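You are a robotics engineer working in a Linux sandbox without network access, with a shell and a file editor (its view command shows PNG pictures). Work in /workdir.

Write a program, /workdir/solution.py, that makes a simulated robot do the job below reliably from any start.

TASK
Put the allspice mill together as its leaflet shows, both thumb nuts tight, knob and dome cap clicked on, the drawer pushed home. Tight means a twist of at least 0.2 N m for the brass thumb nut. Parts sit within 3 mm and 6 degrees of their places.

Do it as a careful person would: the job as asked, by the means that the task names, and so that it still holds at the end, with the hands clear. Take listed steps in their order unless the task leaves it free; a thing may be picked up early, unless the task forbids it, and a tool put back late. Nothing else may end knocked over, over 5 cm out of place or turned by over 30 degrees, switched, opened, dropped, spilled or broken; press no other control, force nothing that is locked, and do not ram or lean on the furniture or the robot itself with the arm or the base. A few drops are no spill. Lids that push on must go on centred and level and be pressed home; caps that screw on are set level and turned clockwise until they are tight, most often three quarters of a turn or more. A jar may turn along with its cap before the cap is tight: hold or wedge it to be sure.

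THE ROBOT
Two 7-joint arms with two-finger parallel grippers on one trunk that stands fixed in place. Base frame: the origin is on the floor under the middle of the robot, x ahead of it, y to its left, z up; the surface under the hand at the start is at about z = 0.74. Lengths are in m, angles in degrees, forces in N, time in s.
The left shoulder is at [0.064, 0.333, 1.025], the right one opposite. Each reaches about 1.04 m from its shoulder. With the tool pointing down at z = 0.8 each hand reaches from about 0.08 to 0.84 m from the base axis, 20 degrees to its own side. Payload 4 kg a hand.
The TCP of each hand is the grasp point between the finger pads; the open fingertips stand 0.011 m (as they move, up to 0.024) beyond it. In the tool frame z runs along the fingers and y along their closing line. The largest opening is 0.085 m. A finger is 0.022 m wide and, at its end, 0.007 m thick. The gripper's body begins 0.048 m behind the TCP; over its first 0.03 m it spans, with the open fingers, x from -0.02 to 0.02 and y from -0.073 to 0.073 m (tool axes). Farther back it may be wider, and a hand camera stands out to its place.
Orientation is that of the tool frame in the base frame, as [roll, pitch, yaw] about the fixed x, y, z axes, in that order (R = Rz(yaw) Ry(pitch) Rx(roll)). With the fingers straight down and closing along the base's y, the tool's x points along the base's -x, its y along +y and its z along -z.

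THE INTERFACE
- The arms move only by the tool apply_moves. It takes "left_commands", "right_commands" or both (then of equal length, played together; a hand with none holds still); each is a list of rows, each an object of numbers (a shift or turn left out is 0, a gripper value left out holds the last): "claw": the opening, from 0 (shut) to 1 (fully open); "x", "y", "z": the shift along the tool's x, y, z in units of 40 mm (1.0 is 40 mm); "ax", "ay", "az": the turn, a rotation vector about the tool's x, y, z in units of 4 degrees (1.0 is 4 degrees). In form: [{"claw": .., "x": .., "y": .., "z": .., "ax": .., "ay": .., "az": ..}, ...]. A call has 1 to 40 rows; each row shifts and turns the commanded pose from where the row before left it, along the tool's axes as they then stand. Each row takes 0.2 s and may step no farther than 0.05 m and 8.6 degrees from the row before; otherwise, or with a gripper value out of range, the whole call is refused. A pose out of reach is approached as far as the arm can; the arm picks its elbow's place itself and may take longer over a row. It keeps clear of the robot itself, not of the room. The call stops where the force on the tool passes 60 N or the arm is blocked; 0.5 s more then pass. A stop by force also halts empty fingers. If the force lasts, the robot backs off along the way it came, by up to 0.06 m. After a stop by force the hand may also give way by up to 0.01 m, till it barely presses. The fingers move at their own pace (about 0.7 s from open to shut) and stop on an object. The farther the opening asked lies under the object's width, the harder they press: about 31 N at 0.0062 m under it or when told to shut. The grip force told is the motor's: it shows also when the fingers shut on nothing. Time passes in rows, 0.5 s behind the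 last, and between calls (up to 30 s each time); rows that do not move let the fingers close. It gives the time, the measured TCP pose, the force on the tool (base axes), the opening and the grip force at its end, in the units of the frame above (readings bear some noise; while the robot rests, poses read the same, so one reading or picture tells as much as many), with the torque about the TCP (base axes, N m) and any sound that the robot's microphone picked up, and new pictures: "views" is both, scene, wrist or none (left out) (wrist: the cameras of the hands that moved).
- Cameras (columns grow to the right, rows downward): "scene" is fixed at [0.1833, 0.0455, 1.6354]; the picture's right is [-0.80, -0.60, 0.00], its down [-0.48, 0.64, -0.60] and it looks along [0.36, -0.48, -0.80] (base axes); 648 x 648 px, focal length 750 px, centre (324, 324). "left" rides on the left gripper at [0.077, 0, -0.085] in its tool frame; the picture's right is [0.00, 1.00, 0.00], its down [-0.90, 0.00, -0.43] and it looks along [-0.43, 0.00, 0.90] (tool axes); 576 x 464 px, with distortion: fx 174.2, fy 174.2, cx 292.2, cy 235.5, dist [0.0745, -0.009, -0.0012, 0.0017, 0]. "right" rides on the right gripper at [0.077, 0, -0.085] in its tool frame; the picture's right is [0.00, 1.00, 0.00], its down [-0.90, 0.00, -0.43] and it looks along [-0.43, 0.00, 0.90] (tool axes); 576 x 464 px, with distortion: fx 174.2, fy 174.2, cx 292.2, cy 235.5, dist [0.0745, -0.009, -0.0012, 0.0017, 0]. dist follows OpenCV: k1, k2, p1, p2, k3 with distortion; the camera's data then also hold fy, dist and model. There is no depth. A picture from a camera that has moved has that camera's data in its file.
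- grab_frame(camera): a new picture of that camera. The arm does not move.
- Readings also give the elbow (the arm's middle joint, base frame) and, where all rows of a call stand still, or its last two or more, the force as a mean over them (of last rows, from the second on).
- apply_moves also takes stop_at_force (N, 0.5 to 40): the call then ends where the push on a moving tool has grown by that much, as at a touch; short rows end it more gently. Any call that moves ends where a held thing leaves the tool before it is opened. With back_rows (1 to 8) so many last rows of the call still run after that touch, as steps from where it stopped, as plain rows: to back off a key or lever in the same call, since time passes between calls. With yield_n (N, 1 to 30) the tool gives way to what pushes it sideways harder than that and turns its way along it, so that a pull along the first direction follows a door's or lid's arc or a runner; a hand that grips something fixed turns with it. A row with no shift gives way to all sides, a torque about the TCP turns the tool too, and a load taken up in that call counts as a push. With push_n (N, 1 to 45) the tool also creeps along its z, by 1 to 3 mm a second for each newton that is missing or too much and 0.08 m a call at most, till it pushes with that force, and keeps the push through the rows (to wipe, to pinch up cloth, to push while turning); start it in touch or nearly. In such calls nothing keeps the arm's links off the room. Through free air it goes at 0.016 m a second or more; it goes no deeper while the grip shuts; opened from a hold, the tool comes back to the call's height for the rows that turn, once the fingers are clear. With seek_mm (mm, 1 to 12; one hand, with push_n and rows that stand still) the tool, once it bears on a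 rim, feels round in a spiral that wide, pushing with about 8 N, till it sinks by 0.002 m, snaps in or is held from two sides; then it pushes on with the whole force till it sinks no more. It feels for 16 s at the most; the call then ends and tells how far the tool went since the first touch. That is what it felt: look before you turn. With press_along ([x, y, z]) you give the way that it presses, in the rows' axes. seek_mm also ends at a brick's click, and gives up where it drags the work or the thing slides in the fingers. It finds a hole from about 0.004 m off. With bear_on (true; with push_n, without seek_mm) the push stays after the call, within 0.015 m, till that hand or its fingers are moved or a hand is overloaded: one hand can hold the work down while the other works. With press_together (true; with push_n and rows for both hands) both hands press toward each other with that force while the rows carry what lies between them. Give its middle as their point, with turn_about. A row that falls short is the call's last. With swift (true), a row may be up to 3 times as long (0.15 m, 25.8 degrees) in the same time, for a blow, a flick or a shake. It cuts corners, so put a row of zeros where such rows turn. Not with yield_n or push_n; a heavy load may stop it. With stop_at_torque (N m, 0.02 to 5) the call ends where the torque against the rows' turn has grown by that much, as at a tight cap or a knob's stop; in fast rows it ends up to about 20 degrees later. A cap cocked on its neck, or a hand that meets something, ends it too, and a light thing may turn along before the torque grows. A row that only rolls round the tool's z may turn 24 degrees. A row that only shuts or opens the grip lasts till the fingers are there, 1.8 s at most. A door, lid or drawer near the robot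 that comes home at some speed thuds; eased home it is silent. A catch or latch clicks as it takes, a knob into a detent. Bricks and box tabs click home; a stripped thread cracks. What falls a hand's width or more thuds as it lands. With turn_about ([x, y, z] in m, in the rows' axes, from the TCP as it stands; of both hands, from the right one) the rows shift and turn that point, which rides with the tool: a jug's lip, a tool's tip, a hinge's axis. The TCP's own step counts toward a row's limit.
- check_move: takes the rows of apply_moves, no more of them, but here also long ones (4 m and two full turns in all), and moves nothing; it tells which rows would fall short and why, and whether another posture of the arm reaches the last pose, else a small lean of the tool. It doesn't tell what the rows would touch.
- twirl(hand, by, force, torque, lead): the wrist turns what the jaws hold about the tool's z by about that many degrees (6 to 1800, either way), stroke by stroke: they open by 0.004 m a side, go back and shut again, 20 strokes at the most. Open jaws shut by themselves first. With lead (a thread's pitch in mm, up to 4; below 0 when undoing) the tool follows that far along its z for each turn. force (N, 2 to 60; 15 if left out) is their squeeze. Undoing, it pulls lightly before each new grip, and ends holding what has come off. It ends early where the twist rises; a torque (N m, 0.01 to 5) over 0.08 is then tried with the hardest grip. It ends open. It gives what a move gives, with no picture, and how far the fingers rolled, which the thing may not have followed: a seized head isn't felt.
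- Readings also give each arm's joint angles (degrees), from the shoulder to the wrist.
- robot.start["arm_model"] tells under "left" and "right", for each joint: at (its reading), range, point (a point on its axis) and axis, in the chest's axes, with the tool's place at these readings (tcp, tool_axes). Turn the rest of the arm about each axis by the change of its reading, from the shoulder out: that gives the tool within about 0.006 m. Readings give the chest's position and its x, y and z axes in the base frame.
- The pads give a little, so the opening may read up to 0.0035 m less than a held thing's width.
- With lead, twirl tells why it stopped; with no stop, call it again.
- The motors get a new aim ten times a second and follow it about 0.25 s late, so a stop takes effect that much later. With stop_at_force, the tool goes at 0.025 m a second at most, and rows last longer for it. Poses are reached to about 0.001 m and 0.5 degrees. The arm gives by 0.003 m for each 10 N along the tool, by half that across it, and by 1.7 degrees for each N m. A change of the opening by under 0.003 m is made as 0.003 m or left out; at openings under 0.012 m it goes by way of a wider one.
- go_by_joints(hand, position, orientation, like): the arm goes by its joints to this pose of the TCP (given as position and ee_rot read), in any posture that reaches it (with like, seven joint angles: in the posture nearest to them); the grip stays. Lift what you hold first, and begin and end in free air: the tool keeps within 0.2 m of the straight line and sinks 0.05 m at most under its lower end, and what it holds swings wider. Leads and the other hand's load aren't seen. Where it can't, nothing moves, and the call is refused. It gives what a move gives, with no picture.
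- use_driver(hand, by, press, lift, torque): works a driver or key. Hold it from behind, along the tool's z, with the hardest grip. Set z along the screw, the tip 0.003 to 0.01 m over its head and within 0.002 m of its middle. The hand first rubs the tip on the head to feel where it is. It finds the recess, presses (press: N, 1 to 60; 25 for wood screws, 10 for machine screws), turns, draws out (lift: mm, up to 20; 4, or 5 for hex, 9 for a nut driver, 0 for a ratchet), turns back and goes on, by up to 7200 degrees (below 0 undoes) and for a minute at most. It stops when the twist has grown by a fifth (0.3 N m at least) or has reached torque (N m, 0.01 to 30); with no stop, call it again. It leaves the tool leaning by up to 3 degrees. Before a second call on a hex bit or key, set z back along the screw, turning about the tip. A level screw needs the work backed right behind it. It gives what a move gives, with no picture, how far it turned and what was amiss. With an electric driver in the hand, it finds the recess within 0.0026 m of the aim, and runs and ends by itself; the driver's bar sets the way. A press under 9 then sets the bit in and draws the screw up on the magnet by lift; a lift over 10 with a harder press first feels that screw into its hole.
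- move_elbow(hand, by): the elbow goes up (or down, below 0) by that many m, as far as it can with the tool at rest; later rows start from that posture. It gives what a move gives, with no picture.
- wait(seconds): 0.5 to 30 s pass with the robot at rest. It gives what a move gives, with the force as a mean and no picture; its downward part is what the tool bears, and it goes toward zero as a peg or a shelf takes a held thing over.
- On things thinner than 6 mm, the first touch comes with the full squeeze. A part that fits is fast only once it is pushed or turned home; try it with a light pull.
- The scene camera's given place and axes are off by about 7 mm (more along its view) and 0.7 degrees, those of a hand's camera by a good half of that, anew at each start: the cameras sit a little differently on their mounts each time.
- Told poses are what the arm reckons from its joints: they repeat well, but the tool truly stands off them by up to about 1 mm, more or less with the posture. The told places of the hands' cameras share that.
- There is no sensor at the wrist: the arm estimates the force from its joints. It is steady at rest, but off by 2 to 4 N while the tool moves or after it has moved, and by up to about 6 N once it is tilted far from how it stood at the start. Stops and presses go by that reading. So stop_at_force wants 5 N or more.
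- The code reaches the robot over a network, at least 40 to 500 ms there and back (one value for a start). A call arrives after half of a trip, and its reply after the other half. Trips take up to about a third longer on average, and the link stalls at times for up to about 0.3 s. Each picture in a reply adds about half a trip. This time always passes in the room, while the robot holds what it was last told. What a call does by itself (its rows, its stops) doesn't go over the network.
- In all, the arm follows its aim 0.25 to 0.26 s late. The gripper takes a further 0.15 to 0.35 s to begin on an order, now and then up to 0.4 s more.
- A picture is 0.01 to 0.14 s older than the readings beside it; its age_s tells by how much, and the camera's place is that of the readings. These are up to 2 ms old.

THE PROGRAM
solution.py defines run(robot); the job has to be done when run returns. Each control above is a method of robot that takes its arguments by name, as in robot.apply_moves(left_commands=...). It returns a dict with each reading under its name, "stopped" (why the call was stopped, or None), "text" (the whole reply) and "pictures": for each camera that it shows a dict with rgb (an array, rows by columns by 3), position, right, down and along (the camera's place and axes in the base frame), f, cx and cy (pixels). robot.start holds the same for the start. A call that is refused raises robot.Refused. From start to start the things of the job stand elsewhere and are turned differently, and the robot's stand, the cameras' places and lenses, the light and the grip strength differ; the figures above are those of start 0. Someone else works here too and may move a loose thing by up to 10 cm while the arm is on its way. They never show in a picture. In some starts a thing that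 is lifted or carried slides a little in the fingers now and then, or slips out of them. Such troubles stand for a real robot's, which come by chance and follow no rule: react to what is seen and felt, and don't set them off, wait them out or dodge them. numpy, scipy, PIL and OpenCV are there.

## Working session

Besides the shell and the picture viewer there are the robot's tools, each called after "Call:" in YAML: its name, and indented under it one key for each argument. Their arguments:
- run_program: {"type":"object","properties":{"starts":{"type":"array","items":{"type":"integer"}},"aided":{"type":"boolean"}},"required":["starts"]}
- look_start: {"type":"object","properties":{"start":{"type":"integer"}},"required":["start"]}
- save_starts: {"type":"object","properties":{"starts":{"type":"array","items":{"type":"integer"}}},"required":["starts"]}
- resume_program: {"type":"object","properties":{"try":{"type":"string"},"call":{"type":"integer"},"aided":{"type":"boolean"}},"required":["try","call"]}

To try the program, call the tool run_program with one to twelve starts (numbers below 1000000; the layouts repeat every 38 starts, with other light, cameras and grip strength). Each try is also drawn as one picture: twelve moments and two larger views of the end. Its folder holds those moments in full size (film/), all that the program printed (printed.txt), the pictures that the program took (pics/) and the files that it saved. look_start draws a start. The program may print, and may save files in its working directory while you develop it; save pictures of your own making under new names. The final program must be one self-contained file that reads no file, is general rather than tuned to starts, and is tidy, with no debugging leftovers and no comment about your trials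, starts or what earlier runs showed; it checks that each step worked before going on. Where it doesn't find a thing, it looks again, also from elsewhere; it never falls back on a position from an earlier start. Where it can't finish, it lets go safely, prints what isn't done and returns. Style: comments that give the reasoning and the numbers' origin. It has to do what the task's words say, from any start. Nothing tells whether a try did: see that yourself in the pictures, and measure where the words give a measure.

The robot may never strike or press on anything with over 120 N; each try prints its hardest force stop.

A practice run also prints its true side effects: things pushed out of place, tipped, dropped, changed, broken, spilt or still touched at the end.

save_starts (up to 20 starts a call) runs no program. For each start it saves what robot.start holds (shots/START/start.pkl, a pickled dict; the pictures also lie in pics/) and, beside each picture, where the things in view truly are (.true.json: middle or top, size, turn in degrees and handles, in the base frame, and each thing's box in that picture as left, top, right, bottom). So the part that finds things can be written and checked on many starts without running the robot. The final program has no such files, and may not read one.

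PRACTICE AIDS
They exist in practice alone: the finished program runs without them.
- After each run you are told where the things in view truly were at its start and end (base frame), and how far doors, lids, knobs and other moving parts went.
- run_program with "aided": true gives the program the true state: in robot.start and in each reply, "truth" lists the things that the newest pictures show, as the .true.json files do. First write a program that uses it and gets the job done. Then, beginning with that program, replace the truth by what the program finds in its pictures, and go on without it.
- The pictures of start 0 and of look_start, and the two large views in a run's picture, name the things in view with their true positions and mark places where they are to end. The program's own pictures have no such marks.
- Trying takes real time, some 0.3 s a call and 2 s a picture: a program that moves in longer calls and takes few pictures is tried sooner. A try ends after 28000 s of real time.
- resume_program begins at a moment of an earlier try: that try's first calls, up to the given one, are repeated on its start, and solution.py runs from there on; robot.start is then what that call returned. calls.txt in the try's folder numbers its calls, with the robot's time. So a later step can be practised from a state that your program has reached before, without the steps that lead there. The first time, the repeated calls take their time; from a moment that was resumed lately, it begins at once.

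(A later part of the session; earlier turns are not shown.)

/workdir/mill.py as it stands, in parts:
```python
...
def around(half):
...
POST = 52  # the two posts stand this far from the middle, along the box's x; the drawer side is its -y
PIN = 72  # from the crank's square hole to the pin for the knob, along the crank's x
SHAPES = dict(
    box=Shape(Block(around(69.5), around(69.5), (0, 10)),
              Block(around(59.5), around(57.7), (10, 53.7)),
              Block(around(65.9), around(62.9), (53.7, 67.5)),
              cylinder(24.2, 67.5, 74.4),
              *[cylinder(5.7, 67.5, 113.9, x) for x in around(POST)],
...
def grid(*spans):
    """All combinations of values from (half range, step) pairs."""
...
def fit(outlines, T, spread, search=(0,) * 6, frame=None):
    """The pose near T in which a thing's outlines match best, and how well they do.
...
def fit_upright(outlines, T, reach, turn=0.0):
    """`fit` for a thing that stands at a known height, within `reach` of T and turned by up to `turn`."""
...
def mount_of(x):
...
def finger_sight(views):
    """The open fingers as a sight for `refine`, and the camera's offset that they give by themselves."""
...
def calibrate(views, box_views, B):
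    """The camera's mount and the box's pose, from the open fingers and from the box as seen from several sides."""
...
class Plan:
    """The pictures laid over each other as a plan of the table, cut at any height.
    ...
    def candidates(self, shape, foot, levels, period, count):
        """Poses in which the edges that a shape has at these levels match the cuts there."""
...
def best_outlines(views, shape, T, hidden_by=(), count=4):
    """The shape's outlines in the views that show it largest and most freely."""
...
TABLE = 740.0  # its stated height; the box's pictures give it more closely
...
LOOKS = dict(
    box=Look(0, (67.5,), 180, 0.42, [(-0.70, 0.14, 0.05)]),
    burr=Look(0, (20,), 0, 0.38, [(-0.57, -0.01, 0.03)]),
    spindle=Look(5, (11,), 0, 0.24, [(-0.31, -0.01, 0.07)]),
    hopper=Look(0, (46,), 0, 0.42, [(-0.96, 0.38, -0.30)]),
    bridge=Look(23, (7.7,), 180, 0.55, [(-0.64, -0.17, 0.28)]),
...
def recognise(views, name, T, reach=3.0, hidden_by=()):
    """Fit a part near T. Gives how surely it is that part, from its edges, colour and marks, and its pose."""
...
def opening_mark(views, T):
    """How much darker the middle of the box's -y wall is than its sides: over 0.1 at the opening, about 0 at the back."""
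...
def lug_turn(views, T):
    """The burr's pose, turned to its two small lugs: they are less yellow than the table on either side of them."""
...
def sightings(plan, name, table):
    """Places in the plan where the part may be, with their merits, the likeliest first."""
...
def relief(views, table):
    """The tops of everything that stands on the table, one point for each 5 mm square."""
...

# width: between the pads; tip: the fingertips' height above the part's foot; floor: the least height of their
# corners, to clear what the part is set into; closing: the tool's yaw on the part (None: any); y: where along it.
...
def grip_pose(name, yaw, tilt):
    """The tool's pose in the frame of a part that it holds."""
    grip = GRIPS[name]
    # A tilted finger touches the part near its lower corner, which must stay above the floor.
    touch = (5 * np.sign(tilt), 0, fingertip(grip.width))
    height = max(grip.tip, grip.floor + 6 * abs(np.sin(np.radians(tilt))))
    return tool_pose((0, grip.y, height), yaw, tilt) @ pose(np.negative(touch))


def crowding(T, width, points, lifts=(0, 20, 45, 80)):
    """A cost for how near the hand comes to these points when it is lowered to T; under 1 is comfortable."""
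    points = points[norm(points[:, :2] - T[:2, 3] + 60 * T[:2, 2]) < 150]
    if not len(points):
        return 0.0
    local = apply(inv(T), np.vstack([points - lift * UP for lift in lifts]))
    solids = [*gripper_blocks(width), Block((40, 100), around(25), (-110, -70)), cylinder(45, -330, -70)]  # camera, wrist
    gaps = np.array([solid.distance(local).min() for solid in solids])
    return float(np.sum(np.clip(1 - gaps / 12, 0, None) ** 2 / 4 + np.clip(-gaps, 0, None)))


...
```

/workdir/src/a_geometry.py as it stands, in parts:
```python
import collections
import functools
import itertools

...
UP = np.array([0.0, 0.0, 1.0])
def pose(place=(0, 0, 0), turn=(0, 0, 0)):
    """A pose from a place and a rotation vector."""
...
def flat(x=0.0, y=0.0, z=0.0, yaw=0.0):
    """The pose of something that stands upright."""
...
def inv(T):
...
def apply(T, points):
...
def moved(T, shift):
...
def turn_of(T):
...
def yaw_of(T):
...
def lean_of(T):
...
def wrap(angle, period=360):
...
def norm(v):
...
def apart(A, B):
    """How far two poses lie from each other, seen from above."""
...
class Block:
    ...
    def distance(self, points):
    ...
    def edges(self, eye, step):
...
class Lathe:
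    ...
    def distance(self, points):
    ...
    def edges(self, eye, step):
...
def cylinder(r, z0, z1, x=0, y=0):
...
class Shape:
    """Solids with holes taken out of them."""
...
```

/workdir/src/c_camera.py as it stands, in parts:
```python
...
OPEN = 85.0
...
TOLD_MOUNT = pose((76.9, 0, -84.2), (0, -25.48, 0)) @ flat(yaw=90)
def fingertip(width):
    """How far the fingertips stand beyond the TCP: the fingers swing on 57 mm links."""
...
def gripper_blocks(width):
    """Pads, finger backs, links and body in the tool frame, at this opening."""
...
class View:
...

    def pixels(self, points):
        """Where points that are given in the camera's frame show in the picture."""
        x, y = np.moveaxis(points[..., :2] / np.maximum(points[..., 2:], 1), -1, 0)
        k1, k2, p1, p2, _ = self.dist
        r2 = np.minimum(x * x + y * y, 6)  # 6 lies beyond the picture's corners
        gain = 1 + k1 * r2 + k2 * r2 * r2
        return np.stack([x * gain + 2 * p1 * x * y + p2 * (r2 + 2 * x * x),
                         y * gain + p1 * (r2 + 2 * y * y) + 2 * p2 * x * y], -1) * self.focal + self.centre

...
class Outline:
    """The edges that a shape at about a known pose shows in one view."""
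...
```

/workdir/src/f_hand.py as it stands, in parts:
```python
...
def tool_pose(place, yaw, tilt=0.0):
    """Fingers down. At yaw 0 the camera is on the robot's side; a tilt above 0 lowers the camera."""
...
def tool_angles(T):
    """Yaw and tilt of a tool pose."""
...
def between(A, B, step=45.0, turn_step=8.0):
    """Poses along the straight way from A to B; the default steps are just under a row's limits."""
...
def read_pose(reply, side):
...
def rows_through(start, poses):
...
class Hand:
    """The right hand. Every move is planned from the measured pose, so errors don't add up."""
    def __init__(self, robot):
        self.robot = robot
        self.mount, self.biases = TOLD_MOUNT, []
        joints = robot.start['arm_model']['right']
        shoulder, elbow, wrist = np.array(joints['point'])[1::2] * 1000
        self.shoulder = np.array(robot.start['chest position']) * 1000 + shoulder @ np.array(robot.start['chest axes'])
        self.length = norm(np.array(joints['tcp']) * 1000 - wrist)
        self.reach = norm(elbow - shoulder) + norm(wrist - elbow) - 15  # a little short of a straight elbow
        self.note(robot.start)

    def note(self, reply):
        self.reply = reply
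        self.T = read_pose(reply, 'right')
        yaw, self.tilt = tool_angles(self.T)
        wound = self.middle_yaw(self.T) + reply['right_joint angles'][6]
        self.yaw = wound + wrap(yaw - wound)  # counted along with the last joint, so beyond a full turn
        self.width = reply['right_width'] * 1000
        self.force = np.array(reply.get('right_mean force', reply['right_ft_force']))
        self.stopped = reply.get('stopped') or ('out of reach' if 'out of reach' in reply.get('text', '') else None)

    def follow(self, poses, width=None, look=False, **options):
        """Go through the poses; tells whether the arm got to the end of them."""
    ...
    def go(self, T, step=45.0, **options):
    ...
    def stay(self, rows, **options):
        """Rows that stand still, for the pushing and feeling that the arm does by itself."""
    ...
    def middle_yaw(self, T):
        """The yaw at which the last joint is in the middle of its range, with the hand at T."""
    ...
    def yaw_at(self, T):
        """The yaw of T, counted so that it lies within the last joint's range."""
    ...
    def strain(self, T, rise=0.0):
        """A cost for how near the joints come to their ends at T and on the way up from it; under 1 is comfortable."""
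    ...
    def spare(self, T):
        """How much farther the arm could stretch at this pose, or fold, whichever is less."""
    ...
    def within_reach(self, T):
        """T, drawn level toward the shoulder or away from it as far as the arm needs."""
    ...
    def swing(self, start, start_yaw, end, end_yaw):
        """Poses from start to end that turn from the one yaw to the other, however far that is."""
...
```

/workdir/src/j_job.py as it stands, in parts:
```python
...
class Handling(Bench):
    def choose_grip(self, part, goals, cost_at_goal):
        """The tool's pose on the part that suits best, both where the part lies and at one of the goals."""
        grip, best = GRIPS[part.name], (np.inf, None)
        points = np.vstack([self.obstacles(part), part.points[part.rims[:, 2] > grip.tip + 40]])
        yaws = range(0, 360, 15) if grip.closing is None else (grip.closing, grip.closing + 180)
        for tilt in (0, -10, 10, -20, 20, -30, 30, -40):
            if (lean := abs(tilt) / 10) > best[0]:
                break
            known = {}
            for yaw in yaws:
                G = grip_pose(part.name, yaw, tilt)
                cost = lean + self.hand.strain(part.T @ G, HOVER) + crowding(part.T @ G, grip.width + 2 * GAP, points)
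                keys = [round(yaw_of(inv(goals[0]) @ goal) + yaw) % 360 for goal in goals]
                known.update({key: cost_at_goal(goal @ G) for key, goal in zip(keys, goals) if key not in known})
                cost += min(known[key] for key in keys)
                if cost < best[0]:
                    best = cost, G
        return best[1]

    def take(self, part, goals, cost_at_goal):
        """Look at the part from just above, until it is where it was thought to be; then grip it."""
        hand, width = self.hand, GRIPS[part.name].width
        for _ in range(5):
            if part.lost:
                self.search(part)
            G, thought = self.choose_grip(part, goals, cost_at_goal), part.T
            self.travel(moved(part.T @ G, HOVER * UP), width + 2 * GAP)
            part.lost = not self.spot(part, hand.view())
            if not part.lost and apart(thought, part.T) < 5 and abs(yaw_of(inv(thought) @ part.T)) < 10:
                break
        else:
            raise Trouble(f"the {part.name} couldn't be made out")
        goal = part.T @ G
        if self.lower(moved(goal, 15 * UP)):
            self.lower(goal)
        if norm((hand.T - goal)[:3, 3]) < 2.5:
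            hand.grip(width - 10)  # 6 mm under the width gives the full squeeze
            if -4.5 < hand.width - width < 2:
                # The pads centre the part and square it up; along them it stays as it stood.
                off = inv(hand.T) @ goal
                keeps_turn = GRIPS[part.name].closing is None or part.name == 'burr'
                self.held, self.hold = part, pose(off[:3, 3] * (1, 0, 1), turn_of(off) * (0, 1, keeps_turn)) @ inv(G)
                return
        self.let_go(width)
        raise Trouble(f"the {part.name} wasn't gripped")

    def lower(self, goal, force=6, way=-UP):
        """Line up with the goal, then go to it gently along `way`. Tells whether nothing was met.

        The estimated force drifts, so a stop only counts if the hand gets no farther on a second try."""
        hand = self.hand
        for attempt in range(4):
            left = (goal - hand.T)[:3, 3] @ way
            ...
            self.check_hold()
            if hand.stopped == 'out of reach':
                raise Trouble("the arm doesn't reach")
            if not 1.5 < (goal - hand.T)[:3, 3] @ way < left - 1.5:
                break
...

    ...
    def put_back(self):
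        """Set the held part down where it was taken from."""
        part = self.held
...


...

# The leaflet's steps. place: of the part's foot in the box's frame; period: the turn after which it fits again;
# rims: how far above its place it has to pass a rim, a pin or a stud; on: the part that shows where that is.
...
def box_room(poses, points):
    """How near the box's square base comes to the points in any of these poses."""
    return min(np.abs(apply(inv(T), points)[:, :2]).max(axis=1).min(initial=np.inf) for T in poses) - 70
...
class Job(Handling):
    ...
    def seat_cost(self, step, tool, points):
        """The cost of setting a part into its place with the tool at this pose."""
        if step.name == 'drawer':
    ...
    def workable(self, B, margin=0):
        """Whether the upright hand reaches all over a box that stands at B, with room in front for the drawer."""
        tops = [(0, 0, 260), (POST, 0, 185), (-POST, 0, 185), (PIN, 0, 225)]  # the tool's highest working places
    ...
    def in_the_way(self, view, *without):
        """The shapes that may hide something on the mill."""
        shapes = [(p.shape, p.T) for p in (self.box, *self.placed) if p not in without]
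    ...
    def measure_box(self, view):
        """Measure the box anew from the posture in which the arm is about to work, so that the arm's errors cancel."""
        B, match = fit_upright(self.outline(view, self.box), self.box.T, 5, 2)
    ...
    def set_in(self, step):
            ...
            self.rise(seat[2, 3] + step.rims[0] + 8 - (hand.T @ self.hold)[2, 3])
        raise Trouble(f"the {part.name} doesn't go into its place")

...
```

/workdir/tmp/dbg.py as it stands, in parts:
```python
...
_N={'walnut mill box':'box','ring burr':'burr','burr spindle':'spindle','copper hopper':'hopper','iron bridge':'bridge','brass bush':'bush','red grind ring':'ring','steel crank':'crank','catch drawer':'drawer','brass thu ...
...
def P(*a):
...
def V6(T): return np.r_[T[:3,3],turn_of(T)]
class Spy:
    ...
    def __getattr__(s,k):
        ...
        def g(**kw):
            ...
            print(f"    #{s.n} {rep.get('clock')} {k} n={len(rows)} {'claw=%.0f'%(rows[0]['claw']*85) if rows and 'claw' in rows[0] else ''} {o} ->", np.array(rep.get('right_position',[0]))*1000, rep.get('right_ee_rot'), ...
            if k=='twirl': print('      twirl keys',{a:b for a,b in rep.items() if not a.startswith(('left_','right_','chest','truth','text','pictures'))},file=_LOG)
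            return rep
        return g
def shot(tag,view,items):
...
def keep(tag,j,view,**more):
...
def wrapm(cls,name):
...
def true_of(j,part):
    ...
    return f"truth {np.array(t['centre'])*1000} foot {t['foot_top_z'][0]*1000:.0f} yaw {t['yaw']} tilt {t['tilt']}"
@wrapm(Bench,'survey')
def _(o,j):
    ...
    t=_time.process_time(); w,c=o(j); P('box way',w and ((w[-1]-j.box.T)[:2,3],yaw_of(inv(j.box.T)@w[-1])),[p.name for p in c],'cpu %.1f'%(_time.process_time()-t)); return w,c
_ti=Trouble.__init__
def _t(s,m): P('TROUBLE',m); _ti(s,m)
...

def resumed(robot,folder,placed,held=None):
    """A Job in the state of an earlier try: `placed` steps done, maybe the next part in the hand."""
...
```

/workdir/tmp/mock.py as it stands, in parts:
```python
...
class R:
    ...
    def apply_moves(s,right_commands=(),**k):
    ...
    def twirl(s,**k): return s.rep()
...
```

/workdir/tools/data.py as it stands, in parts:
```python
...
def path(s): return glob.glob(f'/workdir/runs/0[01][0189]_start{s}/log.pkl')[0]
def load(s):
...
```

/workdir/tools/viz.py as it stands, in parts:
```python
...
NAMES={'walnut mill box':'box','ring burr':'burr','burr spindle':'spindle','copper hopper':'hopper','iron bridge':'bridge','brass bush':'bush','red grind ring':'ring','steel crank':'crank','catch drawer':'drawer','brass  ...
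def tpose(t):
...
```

View /workdir/tmp/m.png

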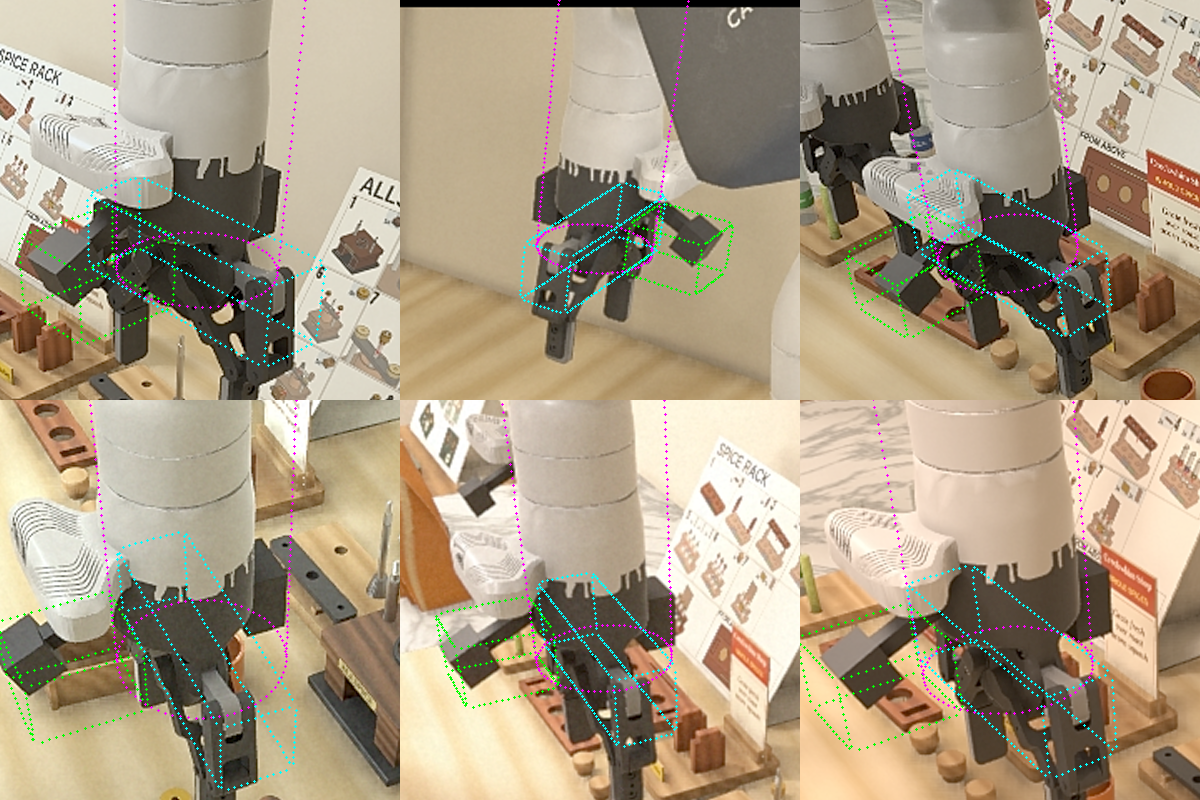

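```bash
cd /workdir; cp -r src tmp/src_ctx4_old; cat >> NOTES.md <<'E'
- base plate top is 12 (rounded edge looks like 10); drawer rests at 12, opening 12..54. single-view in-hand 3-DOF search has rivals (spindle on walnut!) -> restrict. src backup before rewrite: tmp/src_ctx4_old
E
python3 - <<'E'
p='src/a_geometry.py'; s=open(p).read()
s=s.replace("import collections\nimport functools","import collections\nimport copy\nimport functools")
open(p,'w').write(s)
p='src/f_hand.py'; s=open(p).read()
s=s.replace("        self.mount, self.biases = TOLD_MOUNT, []\n","        self.mount, self.biases, self.heard = TOLD_MOUNT, [], ''\n")
s=s.replace("""        self.force = np.array(reply.get('right_mean force', reply['right_ft_force']))
        self.stopped = reply.get('stopped') or ('out of reach' if 'out of reach' in reply.get('text', '') else None)
""","""        text = reply.get('text', '')
        self.stopped = reply.get('stopped') or ('out of reach' if 'out of reach' in text else None)
        self.heard += ''.join(row for row in text.splitlines() if row.startswith('heard'))
""")
open(p,'w').write(s)
E
cat > src/h_grips.py <<'E'


# ---------------------------------------------------------------------------
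# Choosing how to hold a part
# ---------------------------------------------------------------------------

# width: between the pads; tip: the fingertips' height above the part's foot; floor: the least height of their
# corners, to clear what the part is set into; closing: the tool's yaw on the part (None: any); at: where on it.
Grip = collections.namedtuple('Grip', 'width tip floor closing at tilts',
                              defaults=(1.5, None, (0, 0), (0, -10, 10, -20, 20, -30, 30, -40)))
GRIPS = dict(
    box=Grip(48, 66.5, tilts=(0,)),  # by its collar, which is so low that the fingertips must rest on the top
    burr=Grip(40, 9, 8.5, 0),  # between the lugs, above the collar
    spindle=Grip(8, 70),
    hopper=Grip(56.5, 40),  # so high that the palm stays clear of the spindle's top
    bridge=Grip(24, 1.5, 1.5, 0),
    nut=Grip(26, 3),
    bush=Grip(19, 9.5, 9.5),
    ring=Grip(34, 2),
    crank=Grip(20, 2, 1.5, 0),  # by its hub
    cap=Grip(17.5, 4),
    knob=Grip(25, 9),
    drawer=Grip(57.5, 14, 1.5, 90, (0, -30.3)),  # by the ends of its front
)
GAP = 8  # between each open finger and the part
HOVER = 55  # above a grip: the open fingers then clear the tallest loose part, and the camera sees it from near
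WRIST = (Block((40, 100), around(20), (-115, -76)),  # the camera, the housing above it, a plug and the wrist itself
         Block((30, 80), around(46), (-175, -125)), Block((-53, 0), around(20), (-135, -85)), cylinder(45, -330, -70))


class Part:
    def __init__(self, name, T):
        self.name, self.shape, self.grip = name, SHAPES[name], GRIPS[name]
        self.T = self.home = T  # where it is, and where it can be put back
        self.lost = False
        self.rims = np.vstack([s.edges(1e4 * UP, 4.0)[:, :3] for s in self.shape.solids] + [self.shape.points])

    @property
    def points(self):
        return apply(self.T, self.rims)


def grip_pose(grip, yaw, tilt):
    """The tool's pose in the frame of a part that it holds."""
    # A tilted finger touches the part near its lower corner, which must stay above the floor.
    touch = (5 * np.sign(tilt), 0, fingertip(grip.width))
    height = max(grip.tip, grip.floor + 6 * abs(np.sin(np.radians(tilt))))
    return tool_pose((*grip.at, height), yaw, tilt) @ pose(np.negative(touch))


def crowding(T, width, points, lifts=(0, 20, 45, 80)):
    """A cost for how near the hand comes to these points when it is lowered to T; under 1 is comfortable."""
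    points = points[norm(points[:, :2] - T[:2, 3] + 60 * T[:2, 2]) < 150]
    if not len(points):
        return 0.0
    local = apply(inv(T), np.vstack([points - lift * UP for lift in lifts]))
    gaps = np.array([solid.distance(local).min() for solid in (*gripper_blocks(width), *WRIST)])
    return float(np.sum(np.clip(1 - gaps / 12, 0, None) ** 2 / 4 + np.clip(-gaps, 0, None)))
E
cat > src/i_bench.py <<'E'


# ---------------------------------------------------------------------------
# What stands where, and moving about above it
# ---------------------------------------------------------------------------

LOOKOUT = 250  # above the table: the camera sees half of the bench, and the fingers clear the mill and the signs


class Trouble(Exception):
    """A step didn't work, but may when it is tried again."""


class Bench:
    def __init__(self, hand):
        self.hand = hand
        self.table, self.clutter = TABLE, np.zeros((0, 3))
        self.box, self.placed, self.loose = None, [], []
        self.held, self.hold = None, None  # the part in the hand, and its pose in the tool's frame
        self.sweeps = 0

    @property
    def parts(self):
        return [p for p in (self.box, *self.placed, *self.loose) if p]

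    def obstacles(self, *without):
        return np.vstack([self.clutter] + [p.points for p in self.parts if p not in without])

    def travel(self, goal, width=None, look=True):
        """Go up, across at a height that clears all near the way, and down to the goal."""
        hand, yaw = self.hand, self.hand.yaw_at(goal)
        if apart(hand.T, goal) < 12 and abs(wrap(yaw - hand.yaw)) < 10:
            poses = between(hand.T, hand.within_reach(goal))
        else:
            points, way = self.obstacles(self.held), (goal - hand.T)[:2, 3]
            off = points[:, :2] - hand.T[:2, 3]
            off -= np.clip(off @ way / max(way @ way, 1), 0, 1)[:, None] * way
            hanging = 30 if self.held is None else max(hand.T[2, 3] - apply(hand.T @ self.hold, self.held.rims)[:, 2].min(), 30)
            height = points[norm(off) < 115, 2].max(initial=self.table) + hanging + 15  # the camera stands out by 100
            up, over = (moved(T, max(height - T[2, 3], 0) * UP) for T in (hand.T, goal))
            poses = [hand.T]
            for start_yaw, end, end_yaw in ((hand.yaw, up, hand.yaw), (hand.yaw, over, yaw), (yaw, goal, yaw)):
                poses += hand.swing(poses[-1], start_yaw, end, end_yaw)
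                poses.append(poses[-1])  # a row's pause, or the arm would cut the corner
            poses = poses[1:-1]
        arrived = hand.follow(poses, width, look)
        self.check_hold()
        if not arrived:
            raise Trouble(f'the arm stopped on its way ({hand.stopped})')

    def check_hold(self):
        """The pads give by up to 3.5 mm; a narrower opening means that the part is gone."""
        if self.held and (self.hand.width < self.held.grip.width - 5 or 'left the tool' in str(self.hand.stopped)):
            part, self.held = self.held, None
            part.T, part.lost = self.hand.T @ self.hold, True
            raise Trouble(f'the {part.name} slipped out of the fingers')

    def look_from(self, T):
        self.travel(self.hand.within_reach(T), OPEN)
        return self.hand.view()

    def look_round(self, place, back):
        """Three pictures from a place, with the camera to three sides of it."""
        middle = self.hand.middle_yaw(pose(place))
        return [self.look_from(tool_pose(place, middle + turn) @ flat(back)) for turn in (-100, 0, 100)]

    def sweep(self):
        """Pictures of the whole bench, about 90 mm apart: along a near line, and back along an arc at full reach.

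        Every other time the camera is on the hand's other side, so that it sees what was hidden before."""
        height, yaw, stops = self.table + LOOKOUT, 90 + self.sweeps % 2 * 180, []
        self.sweeps += 1
        for y in np.linspace(-90, -720, 8):
            stops.append(tool_pose((420, y, height), yaw))
        for bearing in np.linspace(-30, 26, 8):
            stops.append(tool_pose(apply(flat(*self.hand.shoulder[:2], height, bearing), (655, 0, 0)), yaw + bearing))
        return [self.look_from(T) for T in stops]

    def survey(self):
        """Find the box, the loose parts and whatever else stands about."""
        views = self.sweep()
        if not self.box:
            self.use_mount(mount_of(finger_sight(views)[1]), views)
        tops = self.clutter = relief(views, self.table)
        if self.placed:
            self.find_mill(views)
        else:
            self.find_box(views)
        plan, before, self.loose = Plan(views), self.loose, []
        found = [(merit, name, T) for name in LOOKS if self.lacks(name) for merit, T in sightings(plan, name, self.table)]
        for _, name, T in sorted(found, key=lambda f: -f[0]):  # where two parts claim a thing, the surer one gets it
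            if self.lacks(name) and self.is_free(T):
                self.loose.append(Part(name, lug_turn(views, T) if name == 'burr' else T))
        # The spindle's square is too small to see from here. It is laid out square to the bridge, on the same stand.
        for spindle in (p for p in self.loose if p.name == 'spindle'):
            guides = [p for p in before if p.name == 'spindle'] + [p for p in self.loose if p.name == 'bridge']
            spindle.T = spindle.home = flat(*spindle.T[:3, 3], yaw_of(guides[0].home) if guides else 0)
        self.clutter = self.without_parts(tops)

    def lacks(self, name):
        return sum(p.name == name for p in self.parts) < 1 + (name == 'nut')

    def find_box(self, views):
        """Find the bare box, and measure the camera's mount on it. Adds three near pictures to the views."""
        boxes = sightings(Plan(views), 'box', self.table)
        if not boxes:
            raise Trouble("the mill's box wasn't found")
        B = boxes[0][1]
        close = self.look_round(apply(B, (0, 0, 185)), 10)
        B = fit_upright(best_outlines(close, SHAPES['box'], B), B, 5, 2)[0]
        B = max(B, B @ flat(yaw=180), key=lambda T: opening_mark(views + close, T))
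        mount, B = calibrate(views + close, close + [o.view for o in best_outlines(views, SHAPES['box'], B)], B)
        views += close
        self.use_mount(mount, views)
        self.table, self.box = B[2, 3], Part('box', B)

    def find_mill(self, views):
        """Find the box with the parts on it: where it was, unless it matches clearly better elsewhere."""
        def match(B, bonus=0.0):
            on_it = [(p.shape, B @ inv(self.box.T) @ p.T) for p in self.placed]
            B, merit = fit_upright(best_outlines(views, SHAPES['box'], B, on_it), B, 5, 4)
            return merit + bonus, B

        others = [max(T, T @ flat(yaw=180), key=lambda B: opening_mark(views, B))
                  for _, T in Plan(views).candidates(SHAPES['box'], self.table, LOOKS['box'].levels, 180, 3)]
        self.shift_mill(max(match(self.box.T, 0.1), *map(match, others), key=lambda m: m[0])[1])

    def shift_mill(self, B):
        change = B @ inv(self.box.T)
        for part in (self.box, *self.placed):
            part.T = change @ part.T

    def use_mount(self, mount, views):
        self.hand.mount = mount
        for view in views:
            view.mount = mount

    def is_free(self, T, *without):
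        """Whether no known part takes up this place."""
        return all(p.shape.distance(apply(inv(p.T), T[:3, 3] + 3 * UP)) > 3 and apart(p.T, T) > 12
                   for p in self.parts if p not in without)

    def without_parts(self, points):
        """The points that belong to no part. Stereo smears a part by some 10 mm, and leaves specks up to 30 mm from it."""
        off = np.full(len(points), np.inf)
        for part in self.parts:
            hull = cv2.convexHull(part.points[:, :2].astype(np.float32))
            outside = np.array([-cv2.pointPolygonTest(hull, tuple(p), True) for p in points[:, :2].tolist()])
            off = np.minimum(off, np.where(points[:, 2] > part.T[2, 3] + 2, outside, np.inf))
        points, off = points[off > 12], off[off > 12]
        cells = tuple(np.int32((points[:, :2] - points[:, :2].min(axis=0, initial=0)) / 5).T)
        taken = np.zeros(np.max(cells, axis=1, initial=0) + 1, bool)
        taken[cells] = True
        patch = ndimage.label(ndimage.binary_dilation(taken))[0][cells]
        return points[np.isin(patch, patch[off > 30])]

    def spot(self, part, view):
        """Measure a part's place in a near picture; tells whether it is still there."""
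        merit, T = recognise([view], part.name, part.T, 9)
        if merit < LOOKS[part.name].least:
            return False
        T = recognise([view], part.name, T, 1)[1]
        part.T = part.home = lug_turn([view], T) if part.name == 'burr' else T
        return True

    def search(self, part):
        """Look near by for a part that isn't where it was."""
        place, foot = part.T[:2, 3], LOOKS[part.name].foot
        views = self.look_round((*place, self.table + 220), -20)
        plan = Plan(views, [(c - 170, c + 170) for c in place])
        for table in {self.table, self.table - foot}:  # on the stand, or off it
            for _, T in sightings(plan, part.name, table):
                if self.is_free(T, part):
                    if part.name == 'spindle':
                        T = flat(*T[:3, 3], yaw_of(part.home))
                    part.T = part.home = lug_turn(views, T) if part.name == 'burr' else T
                    part.lost = False
                    return
        raise Trouble(f"the {part.name} isn't where it was")
E
cat > src/j_handling.py <<'E'


# ---------------------------------------------------------------------------
# Handling parts
# ---------------------------------------------------------------------------

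class Handling(Bench):
    def choose_grip(self, part, goals, cost_at_goal):
        """The tool's pose on the part that suits best, both where the part lies and at one of the goals."""
        grip, best = part.grip, (np.inf, None)
        points = np.vstack([self.obstacles(part), part.points[part.rims[:, 2] > grip.tip + 40]])
        yaws = range(0, 360, 15) if grip.closing is None else (grip.closing, grip.closing + 180)
        for tilt in grip.tilts:
            if (lean := abs(tilt) / 10) > best[0]:
                break
            known = {}
            for yaw in yaws:
                G = grip_pose(grip, yaw, tilt)
                cost = lean + self.hand.strain(part.T @ G, HOVER) + crowding(part.T @ G, grip.width + 2 * GAP, points)
                keys = [round(yaw_of(inv(goals[0]) @ goal) + yaw) % 360 for goal in goals]
                known.update({key: cost_at_goal(goal @ G) for key, goal in zip(keys, goals) if key not in known})
                cost += min(known[key] for key in keys)
                if cost < best[0]:
                    best = cost, G
        return best[1]

    def take(self, part, goals, cost_at_goal):
        """Look at the part from just above, until it is where it was thought to be; then grip it."""
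        hand, width = self.hand, part.grip.width
        for _ in range(5):
            if part.lost:
                self.search(part)
            G, thought = self.choose_grip(part, goals, cost_at_goal), part.T
            self.travel(moved(part.T @ G, HOVER * UP), width + 2 * GAP)
            part.lost = not self.spot(part, hand.view())
            if not part.lost and apart(thought, part.T) < 5 and abs(yaw_of(inv(thought) @ part.T)) < 10:
                break
        else:
            raise Trouble(f"the {part.name} couldn't be made out")
        goal = part.T @ G
        if self.lower(moved(goal, 15 * UP)):
            self.lower(goal)
        if norm((hand.T - goal)[:3, 3]) < 2.5:
            hand.grip(width - 10)  # 6 mm under the width gives the full squeeze
            if -4.5 < hand.width - width < 2:
                # The pads centre the part and square it up; along them it stays as it stood.
                off = inv(hand.T) @ goal
                keeps_turn = part.grip.closing is None or part.name == 'burr'
                self.held = part
                self.hold = self.first_hold = pose(off[:3, 3] * (1, 0, 1), turn_of(off) * (0, 1, keeps_turn)) @ inv(G)
                return
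        self.let_go(width)
        raise Trouble(f"the {part.name} wasn't gripped")

    def lower(self, goal, force=6, way=-UP):
        """Line up with the goal, then go to it gently along `way`. Tells whether nothing was met.

        The estimated force drifts, so a stop only counts if the hand gets no farther on a second try."""
        hand = self.hand
        for attempt in range(4):
            left = (goal - hand.T)[:3, 3] @ way
            start = moved(goal, -max(left - 1, 0) * way) if attempt == 0 else hand.T
            poses = between(hand.T, start, 4) + between(start, moved(start, ((goal - start)[:3, 3] @ way) * way), 4)
            arrived = hand.follow(poses, stop_at_force=force)
            self.check_hold()
            if arrived:
                return True
            if hand.stopped == 'out of reach':
                raise Trouble("the arm doesn't reach")
            if not 1.5 < (goal - hand.T)[:3, 3] @ way < left - 1.5:
                break
        return False

    def sink(self, seat, rims, slack, seek=3, way=-UP):
        """Bring the held part to within `slack` of the seat, feeling for the hole wherever it bears on a rim."""
        hand, goal = self.hand, seat @ inv(self.hold)

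        def left():
            return (goal - hand.T)[:3, 3] @ way

        hand.go(moved(goal, -min(rims[0] + 12, left()) * way))
        # Halts just before each rim show how far the arm has strayed, which the next leg takes out.
        for before_seat in (*np.add(rims, 3), -1.5):
            if before_seat < left() - 1 and not self.lower(moved(goal, -before_seat * way), way=way):
                break
        for _ in range(3):
            if (before := left()) <= slack:
                break
            hand.stay(3, push_n=9, seek_mm=seek, press_along=(way @ hand.T[:3, :3]).tolist())
            self.check_hold()
            if left() > before - 1:
                break
        return left() <= slack

    def rise(self, by, **options):
        hand = self.hand
        return hand.follow(hand.swing(hand.T, hand.yaw, moved(hand.T, by * UP), hand.yaw), **options)

    def let_go(self, width, rise=HOVER):
        self.held = None
        self.hand.grip(width + 2 * GAP)
        self.rise(rise, look=True)

    def fit_hold(self, views):
        """The held part's pose as it was gripped, its best pose if it slid, and how much better that one matches.

        Between flat pads it can only slide along them and turn about the line of the squeeze."""
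        part, pads = self.held, flat(z=fingertip(self.held.grip.width) - 5)
        fingers = [(Shape(*gripper_blocks(part.grip.width)), flat())]

        def outlines(T):
            return [Outline(view.in_tool_frame(), part.shape, T, fingers, held=True) for view in views]

        kept, match = fit(outlines(self.first_hold), self.first_hold, (0.5, 0.2, 0.15, 0.2, 0.5, 0), frame=pads)
        lower = moved(self.first_hold, -4 * self.hand.T[2, :3])  # it slides down rather than up
        slid = fit(outlines(lower), lower, (1, 0.2, 5, 0.2, 5, 0), (3, 0, 7, 0, 12, 0), pads)[0]
        slid, other = fit(outlines(slid), slid, (1, 0.2, 3, 0.2, 3, 0), frame=pads)
        return kept, slid, other - match

    def measure_hold(self, view):
        """See how the part sits in the hand. What lies behind it can mimic a slide, so a slide has to show twice."""
        hand = self.hand
        kept, slid, gain = self.fit_hold([view])
        if gain > 0.05:
            here = hand.T
            self.travel(moved(here, (-30, 0, 25)))
            kept, slid, gain = self.fit_hold([view, hand.view()])
            self.travel(here, look=False)
        self.hold = slid if gain > 0.07 else kept

    def put_back(self):
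        """Set the held part down where it was taken from."""
        part = self.held
        turns = (0,) if LOOKS[part.name].period or part.name in ('burr', 'spindle') else range(0, 360, 30)
        home = min((part.home @ flat(yaw=yaw) for yaw in turns), key=lambda T: self.hand.strain(T @ inv(self.hold)))
        self.travel(moved(home @ inv(self.hold), HOVER * UP))
        self.measure_hold(self.hand.view())
        self.sink(home, (7,), 3)
        part.T = home
        self.let_go(part.grip.width)
E
git -C /workdir status >/dev/null 2>&1; rm src/j_job.py; cat > src/k_job.py <<'E'


# ---------------------------------------------------------------------------
# The job
# ---------------------------------------------------------------------------

# The leaflet's steps. place: of the part's foot in the box's frame; period: the turn after which it fits again;
# rims: how far before its place it has to pass a rim, a pin or a stud; slack: how near it must get by a gentle push;
# on: the part that shows where it has to go; way: in which it goes in; sight: how far before the first rim the hand
# stops to look, so that the camera sees past the held part.
Step = collections.namedtuple('Step', 'name place period rims slack on way sight', defaults=(1.5, None, (0, 0, -1), 25))
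STEPS = (
    Step('burr', (0, 0, 68), 180, (7,)),
    Step('spindle', (0, 0, 57), 90, (31, 11)),
    Step('hopper', (0, 0, 68), 15, (107, 7), 3),
    Step('bridge', (0, 0, 114), 180, (61, 19), 2),
    Step('nut', (POST, 0, 128), 15, (5,), 3),
    Step('nut', (-POST, 0, 128), 15, (5,), 3),
    Step('bush', (0, 0, 114), 15, (61, 8), 2, 'bridge'),
    Step('ring', (0, 0, 134), 15, (41,), 2, 'bush'),
    Step('crank', (0, 0, 149.7), 360, (25,), 2, 'ring'),
    Step('knob', (PIN, 0, 154.5), 15, (14,), 5, 'crank'),  # before the cap, which pressing the knob would lever off
    Step('cap', (0, 0, 164), 15, (11,), 5, 'crank'),
    Step('drawer', (0, -56, 12.7), 360, (67, 56), 5, None, (0, 1, 0), 3),  # as far as the fingers can take it
)
THREAD = 6  # a nut drops onto its stud this far above the bridge, and has to be turned the rest of the way
TIGHT = 0.35  # N m: the 0.2 asked for, and a margin for the arm's rough sense of torque
DRAWER_HOME = flat(0, -31, 12)
DRAWER_KNOB = flat(0, -52.3, 22)  # its tip, in the drawer's frame


def box_room(poses, points):
    """How near the box's square base comes to the points in any of these poses."""
    return min(np.abs(apply(inv(T), points)[:, :2]).max(axis=1).min(initial=np.inf) for T in poses) - 70


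def dragged(B, handle, shift):
    """The box's poses as it is dragged by a point on its x axis. It trails, its friction acting 66 mm from its middle."""
    way, steps = [B], int(norm(shift) / 10) + 1
    for _ in range(steps):
        turn = np.degrees(shift / steps @ way[-1][:2, 1] * handle / (handle ** 2 + 66 ** 2))
        way.append(moved(way[-1] @ flat(handle, yaw=turn) @ flat(-handle), (*shift / steps, 0)))
    return way


class Job(Handling):
    def __init__(self, robot):
        super().__init__(Hand(robot))
        self.mill_rims = np.vstack([Part('box', flat()).points] + [Part(s.name, flat(*s.place)).points for s in STEPS[:-1]])

    def seats(self, step):
        return [self.box.T @ flat(*step.place, yaw) for yaw in range(0, 360, step.period)]

    def seat_cost(self, step, tool, points, B=None):
        """The cost of setting a part into its place with the tool at this pose."""
        B, width = self.box.T if B is None else B, GRIPS[step.name].width + GAP
        start = moved(tool, -(step.rims[0] + step.sight) * B[:3, :3] @ step.way)
        if step.name == 'drawer':
            return sum(self.hand.strain(T, 40) + crowding(T, width, points) for T in (start, tool))
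        return max(self.hand.strain(start), self.hand.strain(tool)) + crowding(tool, width, points)

    # --- The box's place

    def workable(self, B, margin=0):
        """Whether the upright hand reaches all over a box that stands at B, with room in front for the drawer."""
        tops = [(0, 0, 245), (POST, 0, 215), (-POST, 0, 215), (PIN, 0, 215)]  # the tool's highest working places
        if min(self.hand.spare(tool_pose(place, 0)) for place in apply(B, tops)) < margin:
            return False
        x, y, _ = apply(inv(B), self.clutter).T
        if np.any((np.abs(x) < 42 + margin) & (-185 - margin < y) & (y < -70)):
            return False
        step, points = STEPS[-1], np.vstack([self.clutter, apply(B, self.mill_rims)])
        tools = (B @ flat(*step.place) @ grip_pose(GRIPS['drawer'], yaw, tilt) for tilt in (0, -20, -30) for yaw in (90, 270))
        return any(self.seat_cost(step, tool, points, B) < 2 - margin / 10 for tool in tools)

    def box_way(self, handle):
        """The easiest drag that brings the box to a workable place, and the loose parts that are in its way."""
        B, room = self.box.T, 15 if handle else 5  # dragged by a post, it turns by a less sure amount
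        light = [p for p in self.loose if p.T[2, 3] < self.table + 2]
        fixed, best = self.obstacles(self.box, *light), (np.inf, [], [])
        fixed = fixed[norm(fixed[:, :2] - B[:2, 3]) < 400]
        for shift in sorted(grid((250, 10), (250, 10)), key=norm):
            if norm(shift) > best[0]:
                break
            way = dragged(B, handle, shift)
            if box_room(way, fixed) > min(room, box_room([B], fixed) - 3) and self.workable(way[-1], 10):
                crowd = [p for p in light if box_room(way, p.points) < room or box_room(way[-1:], p.points) < room + 7]
                best = min(best, (norm(shift) + 40 * len(crowd), way, crowd), key=lambda b: b[0])
        return best[1:]

    def set_aside(self, part, way):
        """Move a loose part to the nearest open place off the box's way, among the other parts."""
        points, room = self.obstacles(part), part.shape.radius + 40
        laid_out = cv2.convexHull(np.float32([p.T[:2, 3] for p in self.parts]))
        for shift in sorted(grid((400, 20), (400, 20)), key=norm):
            T = moved(part.T, (*shift, 0))
            if (cv2.pointPolygonTest(laid_out, T[:2, 3].tolist(), True) > -50
                    and self.hand.spare(tool_pose(T[:3, 3] + 100 * UP, 0)) > 25
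                    and min(box_room(way, T[None, :3, 3]), norm(points[:, :2] - T[:2, 3]).min()) > room):
                self.take(part, [T], self.hand.strain)
                part.home = T
                return self.put_back()

    def shift_box(self):
        """Drag the box to where it can be worked on: by its collar, or by a post if the collar is out of reach."""
        hand, box = self.hand, self.box
        for _ in range(3):
            if self.workable(box.T):
                return
            handle, box.grip = 0, GRIPS['box']
            if hand.spare(tool_pose(apply(box.T, (0, 0, 90 + HOVER)), 0)) < 0:
                handle = min(around(POST), key=lambda x: norm(apply(box.T, (x, 0, 0)) - hand.shoulder))
                box.grip = Grip(11.5, 90, at=(handle, 0))
            way, crowd = self.box_way(handle)
            if not way:
                return
            for part in crowd:
                self.set_aside(part, way)
            shift = apply(way[-1], (handle, 0, 0)) - apply(way[0], (handle, 0, 0))
            self.take(box, [moved(way[0], shift)], lambda tool: hand.strain(tool, HOVER) + crowding(tool, 60, self.clutter))
            self.held, gripped = None, hand.T
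            if apart(box.T, way[0]) < 5:
                hand.go(moved(gripped, shift), 5, stop_at_force=30)  # it slides at about 11 N
                box.T = dragged(box.T, handle, (hand.T - gripped)[:2, 3])[-1]
            self.let_go(box.grip.width)
            views = self.look_round(apply(box.T, (0, 0, 185)), 10)
            box.T, match = fit_upright(best_outlines(views, box.shape, box.T), box.T, 25, 20 if handle else 4)
            if match < LOOKS['box'].least:
                raise Trouble("the box isn't where it was dragged to")

    # --- Looking at the mill

    def in_the_way(self, view, *without):
        """The shapes that may hide something on the mill."""
        shapes = [(p.shape, p.T) for p in (self.box, *self.placed) if p not in without]
        return shapes + ([(self.held.shape, view.tool @ self.hold)] if self.held else [])

    def outline(self, view, part):
        return [Outline(view, part.shape, part.T, self.in_the_way(view, part))]

    def measure_box(self, view):
        """Measure the box anew from the posture in which the arm is about to work, so that the arm's errors cancel."""
        B, match = fit_upright(self.outline(view, self.box), self.box.T, 5, 2)
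        if match > 0.45:
            self.shift_mill(B)
        return match

    def measure_part(self, part, view):
        """Measure a part on the mill: all have some play, and the crank sags by 5 degrees until the cap holds it."""
        if part.name == 'crank':
            T, match = fit(self.outline(view, part), part.T, (1, 1, 0.3, 0, 3, 4), (2, 2, 0, 0, 6, 6))
        else:
            T, match = fit_upright(self.outline(view, part), part.T, 2)
        if match > 0.3:
            part.T = T
        return match

    def seat_offset(self, step, view):
        """How far the pin or hole that a part has to meet stands off its place."""
        if step.on is None:
            return np.zeros(3)
        part, rim = next(p for p in self.placed if p.name == step.on), np.add(step.place, (0, 0, step.rims[0]))
        if step.name != 'knob':  # the held knob hides most of the crank, which was measured just before
            self.measure_part(part, view)
        beneath = next(s.place for s in STEPS if s.name == step.on)
        return (apply(part.T, rim - beneath) - apply(self.box.T, rim)) * (1, 1, step.name == 'knob')

    # --- Setting a part in

    def aim(self, step):
        """Bring the held part before its place, and measure both there. Gives the place."""
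        hand, points = self.hand, self.obstacles(self.held)
        for _ in range(3):
            tools = [T @ inv(self.hold) for T in self.seats(step)]
            index = np.argmin([self.seat_cost(step, T, points) + abs(hand.yaw_at(T) - hand.yaw) / 900 for T in tools])
            self.travel(moved(tools[index], -(step.rims[0] + step.sight) * self.box.T[:3, :3] @ step.way))
            view = hand.view()
            self.measure_hold(view)
            if self.measure_box(view) < 0.25 and step.name != 'drawer':
                raise Trouble("the box isn't where it was")
            seat = moved(self.seats(step)[index], self.seat_offset(step, view))
            change = inv(tools[index]) @ seat @ inv(self.hold)
            if norm(change[:3, 3]) < 12 and norm(turn_of(change)) < 5:
                break
        return seat

    def set_in(self, step):
        hand, part = self.hand, self.held
        for seek in (3, 4, 5):
            seat, way, hand.heard = self.aim(step), self.box.T[:3, :3] @ step.way, ''
            if self.sink(seat, step.rims, step.slack, seek, way) or self.turn_in(step, seat):
                if step.name not in ('knob', 'cap') or self.snap():
                    return seat
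            hand.go(moved(hand.T, -((hand.T @ self.hold - seat)[:3, 3] @ way + step.rims[0] + 3) * way), 10)
        raise Trouble(f"the {part.name} doesn't go into its place")

    def turn_in(self, step, seat):
        """Turn a keyed part to and fro under a light push, so that it drops into its slots or onto its square."""
        hand, sweep = self.hand, dict(burr=12, crank=48).get(step.name)
        if not sweep or (hand.T @ self.hold - seat)[2, 3] > 16:
            return False
        for turn in (*[sweep / 4] * 4, *[-sweep / 4] * 8):
            axis = flat(*(hand.T @ self.hold)[:3, 3])
            poses = [axis @ flat(yaw=turn * k / 4) @ inv(axis) @ hand.T for k in (1, 2, 3, 4)]
            hand.follow(poses, push_n=5, press_along=(-hand.T[2, :3]).tolist())
            self.check_hold()
            if (hand.T @ self.hold - seat)[2, 3] < 4:
                break
        height = (hand.T @ self.hold - seat)[2, 3]
        hand.follow(between(hand.T, moved(seat @ inv(self.hold), (height + (height > 4)) * UP), turn_step=3))
        return height < 4 and self.sink(seat, (0,), step.slack)

    def snap(self):
        """Push the knob or the cap over its pin until it clicks."""
        hand = self.hand
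        for force in (15, 22, 30):
            if 'snap' not in hand.heard:
                hand.go(moved(hand.T, -12 * UP), 1.5, stop_at_force=force)
                self.check_hold()
        return 'snap' in hand.heard

    def place(self, step):
        hand = self.hand
        near = sorted((p for p in self.loose if p.name == step.name), key=lambda p: apart(p.T, self.seats(step)[0]))
        if not near:
            raise Trouble(f"the {step.name} wasn't found")
        part, points = near[0], self.obstacles(near[0])
        self.take(part, self.seats(step), lambda tool: self.seat_cost(step, tool, points))
        part.T = self.set_in(step)
        self.loose.remove(part)
        self.placed.append(part)
        if step.name == 'bridge':  # the crank's weight will lean the spindle to +x, so use up the play the other way
            hand.go(moved(part.T @ inv(self.hold), -1.2 * self.box.T[:3, 0]))
        if step.name in ('knob', 'cap'):  # pressing has shoved the crank and the spindle aside: draw them back
            off = (self.seats(step)[0] - hand.T @ self.hold)[:3, 3]
            hand.go(moved(hand.T, (*off[:2], 3 if step.name == 'knob' else 1)), 1.5, stop_at_force=15)
        self.let_go(part.grip.width, 50 if step.name == 'drawer' else max(step.rims[0], 40))
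        view = hand.view()
        self.measure_box(view)
        self.measure_part(part, view)

    def screw_down(self, step):
        """Turn a nut until the twist rises, and until a fresh grip turns it no farther."""
        hand, nut = self.hand, self.placed[-1]
        points, lowest = self.obstacles(nut), self.seats(step)[0][2, 3] - THREAD + nut.grip.tip + fingertip(nut.grip.width)
        tool = min((T @ grip_pose(nut.grip, 0, 0) for T in self.seats(step)),
                   key=lambda T: self.seat_cost(step, T, points) + abs(hand.yaw_at(T) - hand.yaw) / 900)
        self.travel(moved(tool, 40 * UP), nut.grip.width + 1.5 * GAP)
        self.measure_box(hand.view())
        place = self.seats(step)[0][:2, 3]
        self.lower(tool_pose((*place, tool[2, 3]), hand.yaw))
        stops = 0
        for _ in range(8):  # a call makes about two of the six turns
            hand.go(tool_pose((*place, max(hand.T[2, 3], lowest)), hand.yaw), 10)
            hand.note(hand.robot.twirl(hand='right', by=1800, force=20, torque=TIGHT, lead=1))
            stops = stops + 1 if 'twist' in str(hand.stopped) else 0
            if stops == 2:
                break
        nut.T = moved(self.seats(step)[0], -THREAD * UP)
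        self.let_go(nut.grip.width, 40)
        if stops < 2:
            raise Trouble("a thumb nut doesn't get tight")

    def push_home(self):
        """Push the drawer's knob with the side of the shut fingertips, until the drawer goes no farther."""
        hand, drawer, inward = self.hand, self.placed[-1], self.box.T[:3, 1]
        points, knob = self.obstacles(drawer), self.box.T @ DRAWER_HOME @ DRAWER_KNOB
        # The fingertips' corners are rounded by 3 mm; the one that leads meets the knob just under its middle.
        tools = [knob @ tool_pose((0, -3, -3), yaw, tilt) @ pose((-side * 8, 0, 3 - fingertip(0)))
                 for tilt in GRIPS['drawer'].tilts for yaw, side in ((90, -1), (270, 1))]
        tool = min(tools, key=lambda T: abs(tool_angles(T)[1]) / 20 + abs(hand.yaw_at(T) - hand.yaw) / 180
                   + sum(hand.strain(P, 45) + crowding(P, 0, points) for P in (T, moved(T, -40 * inward))))
        behind = moved(tool, -40 * inward)
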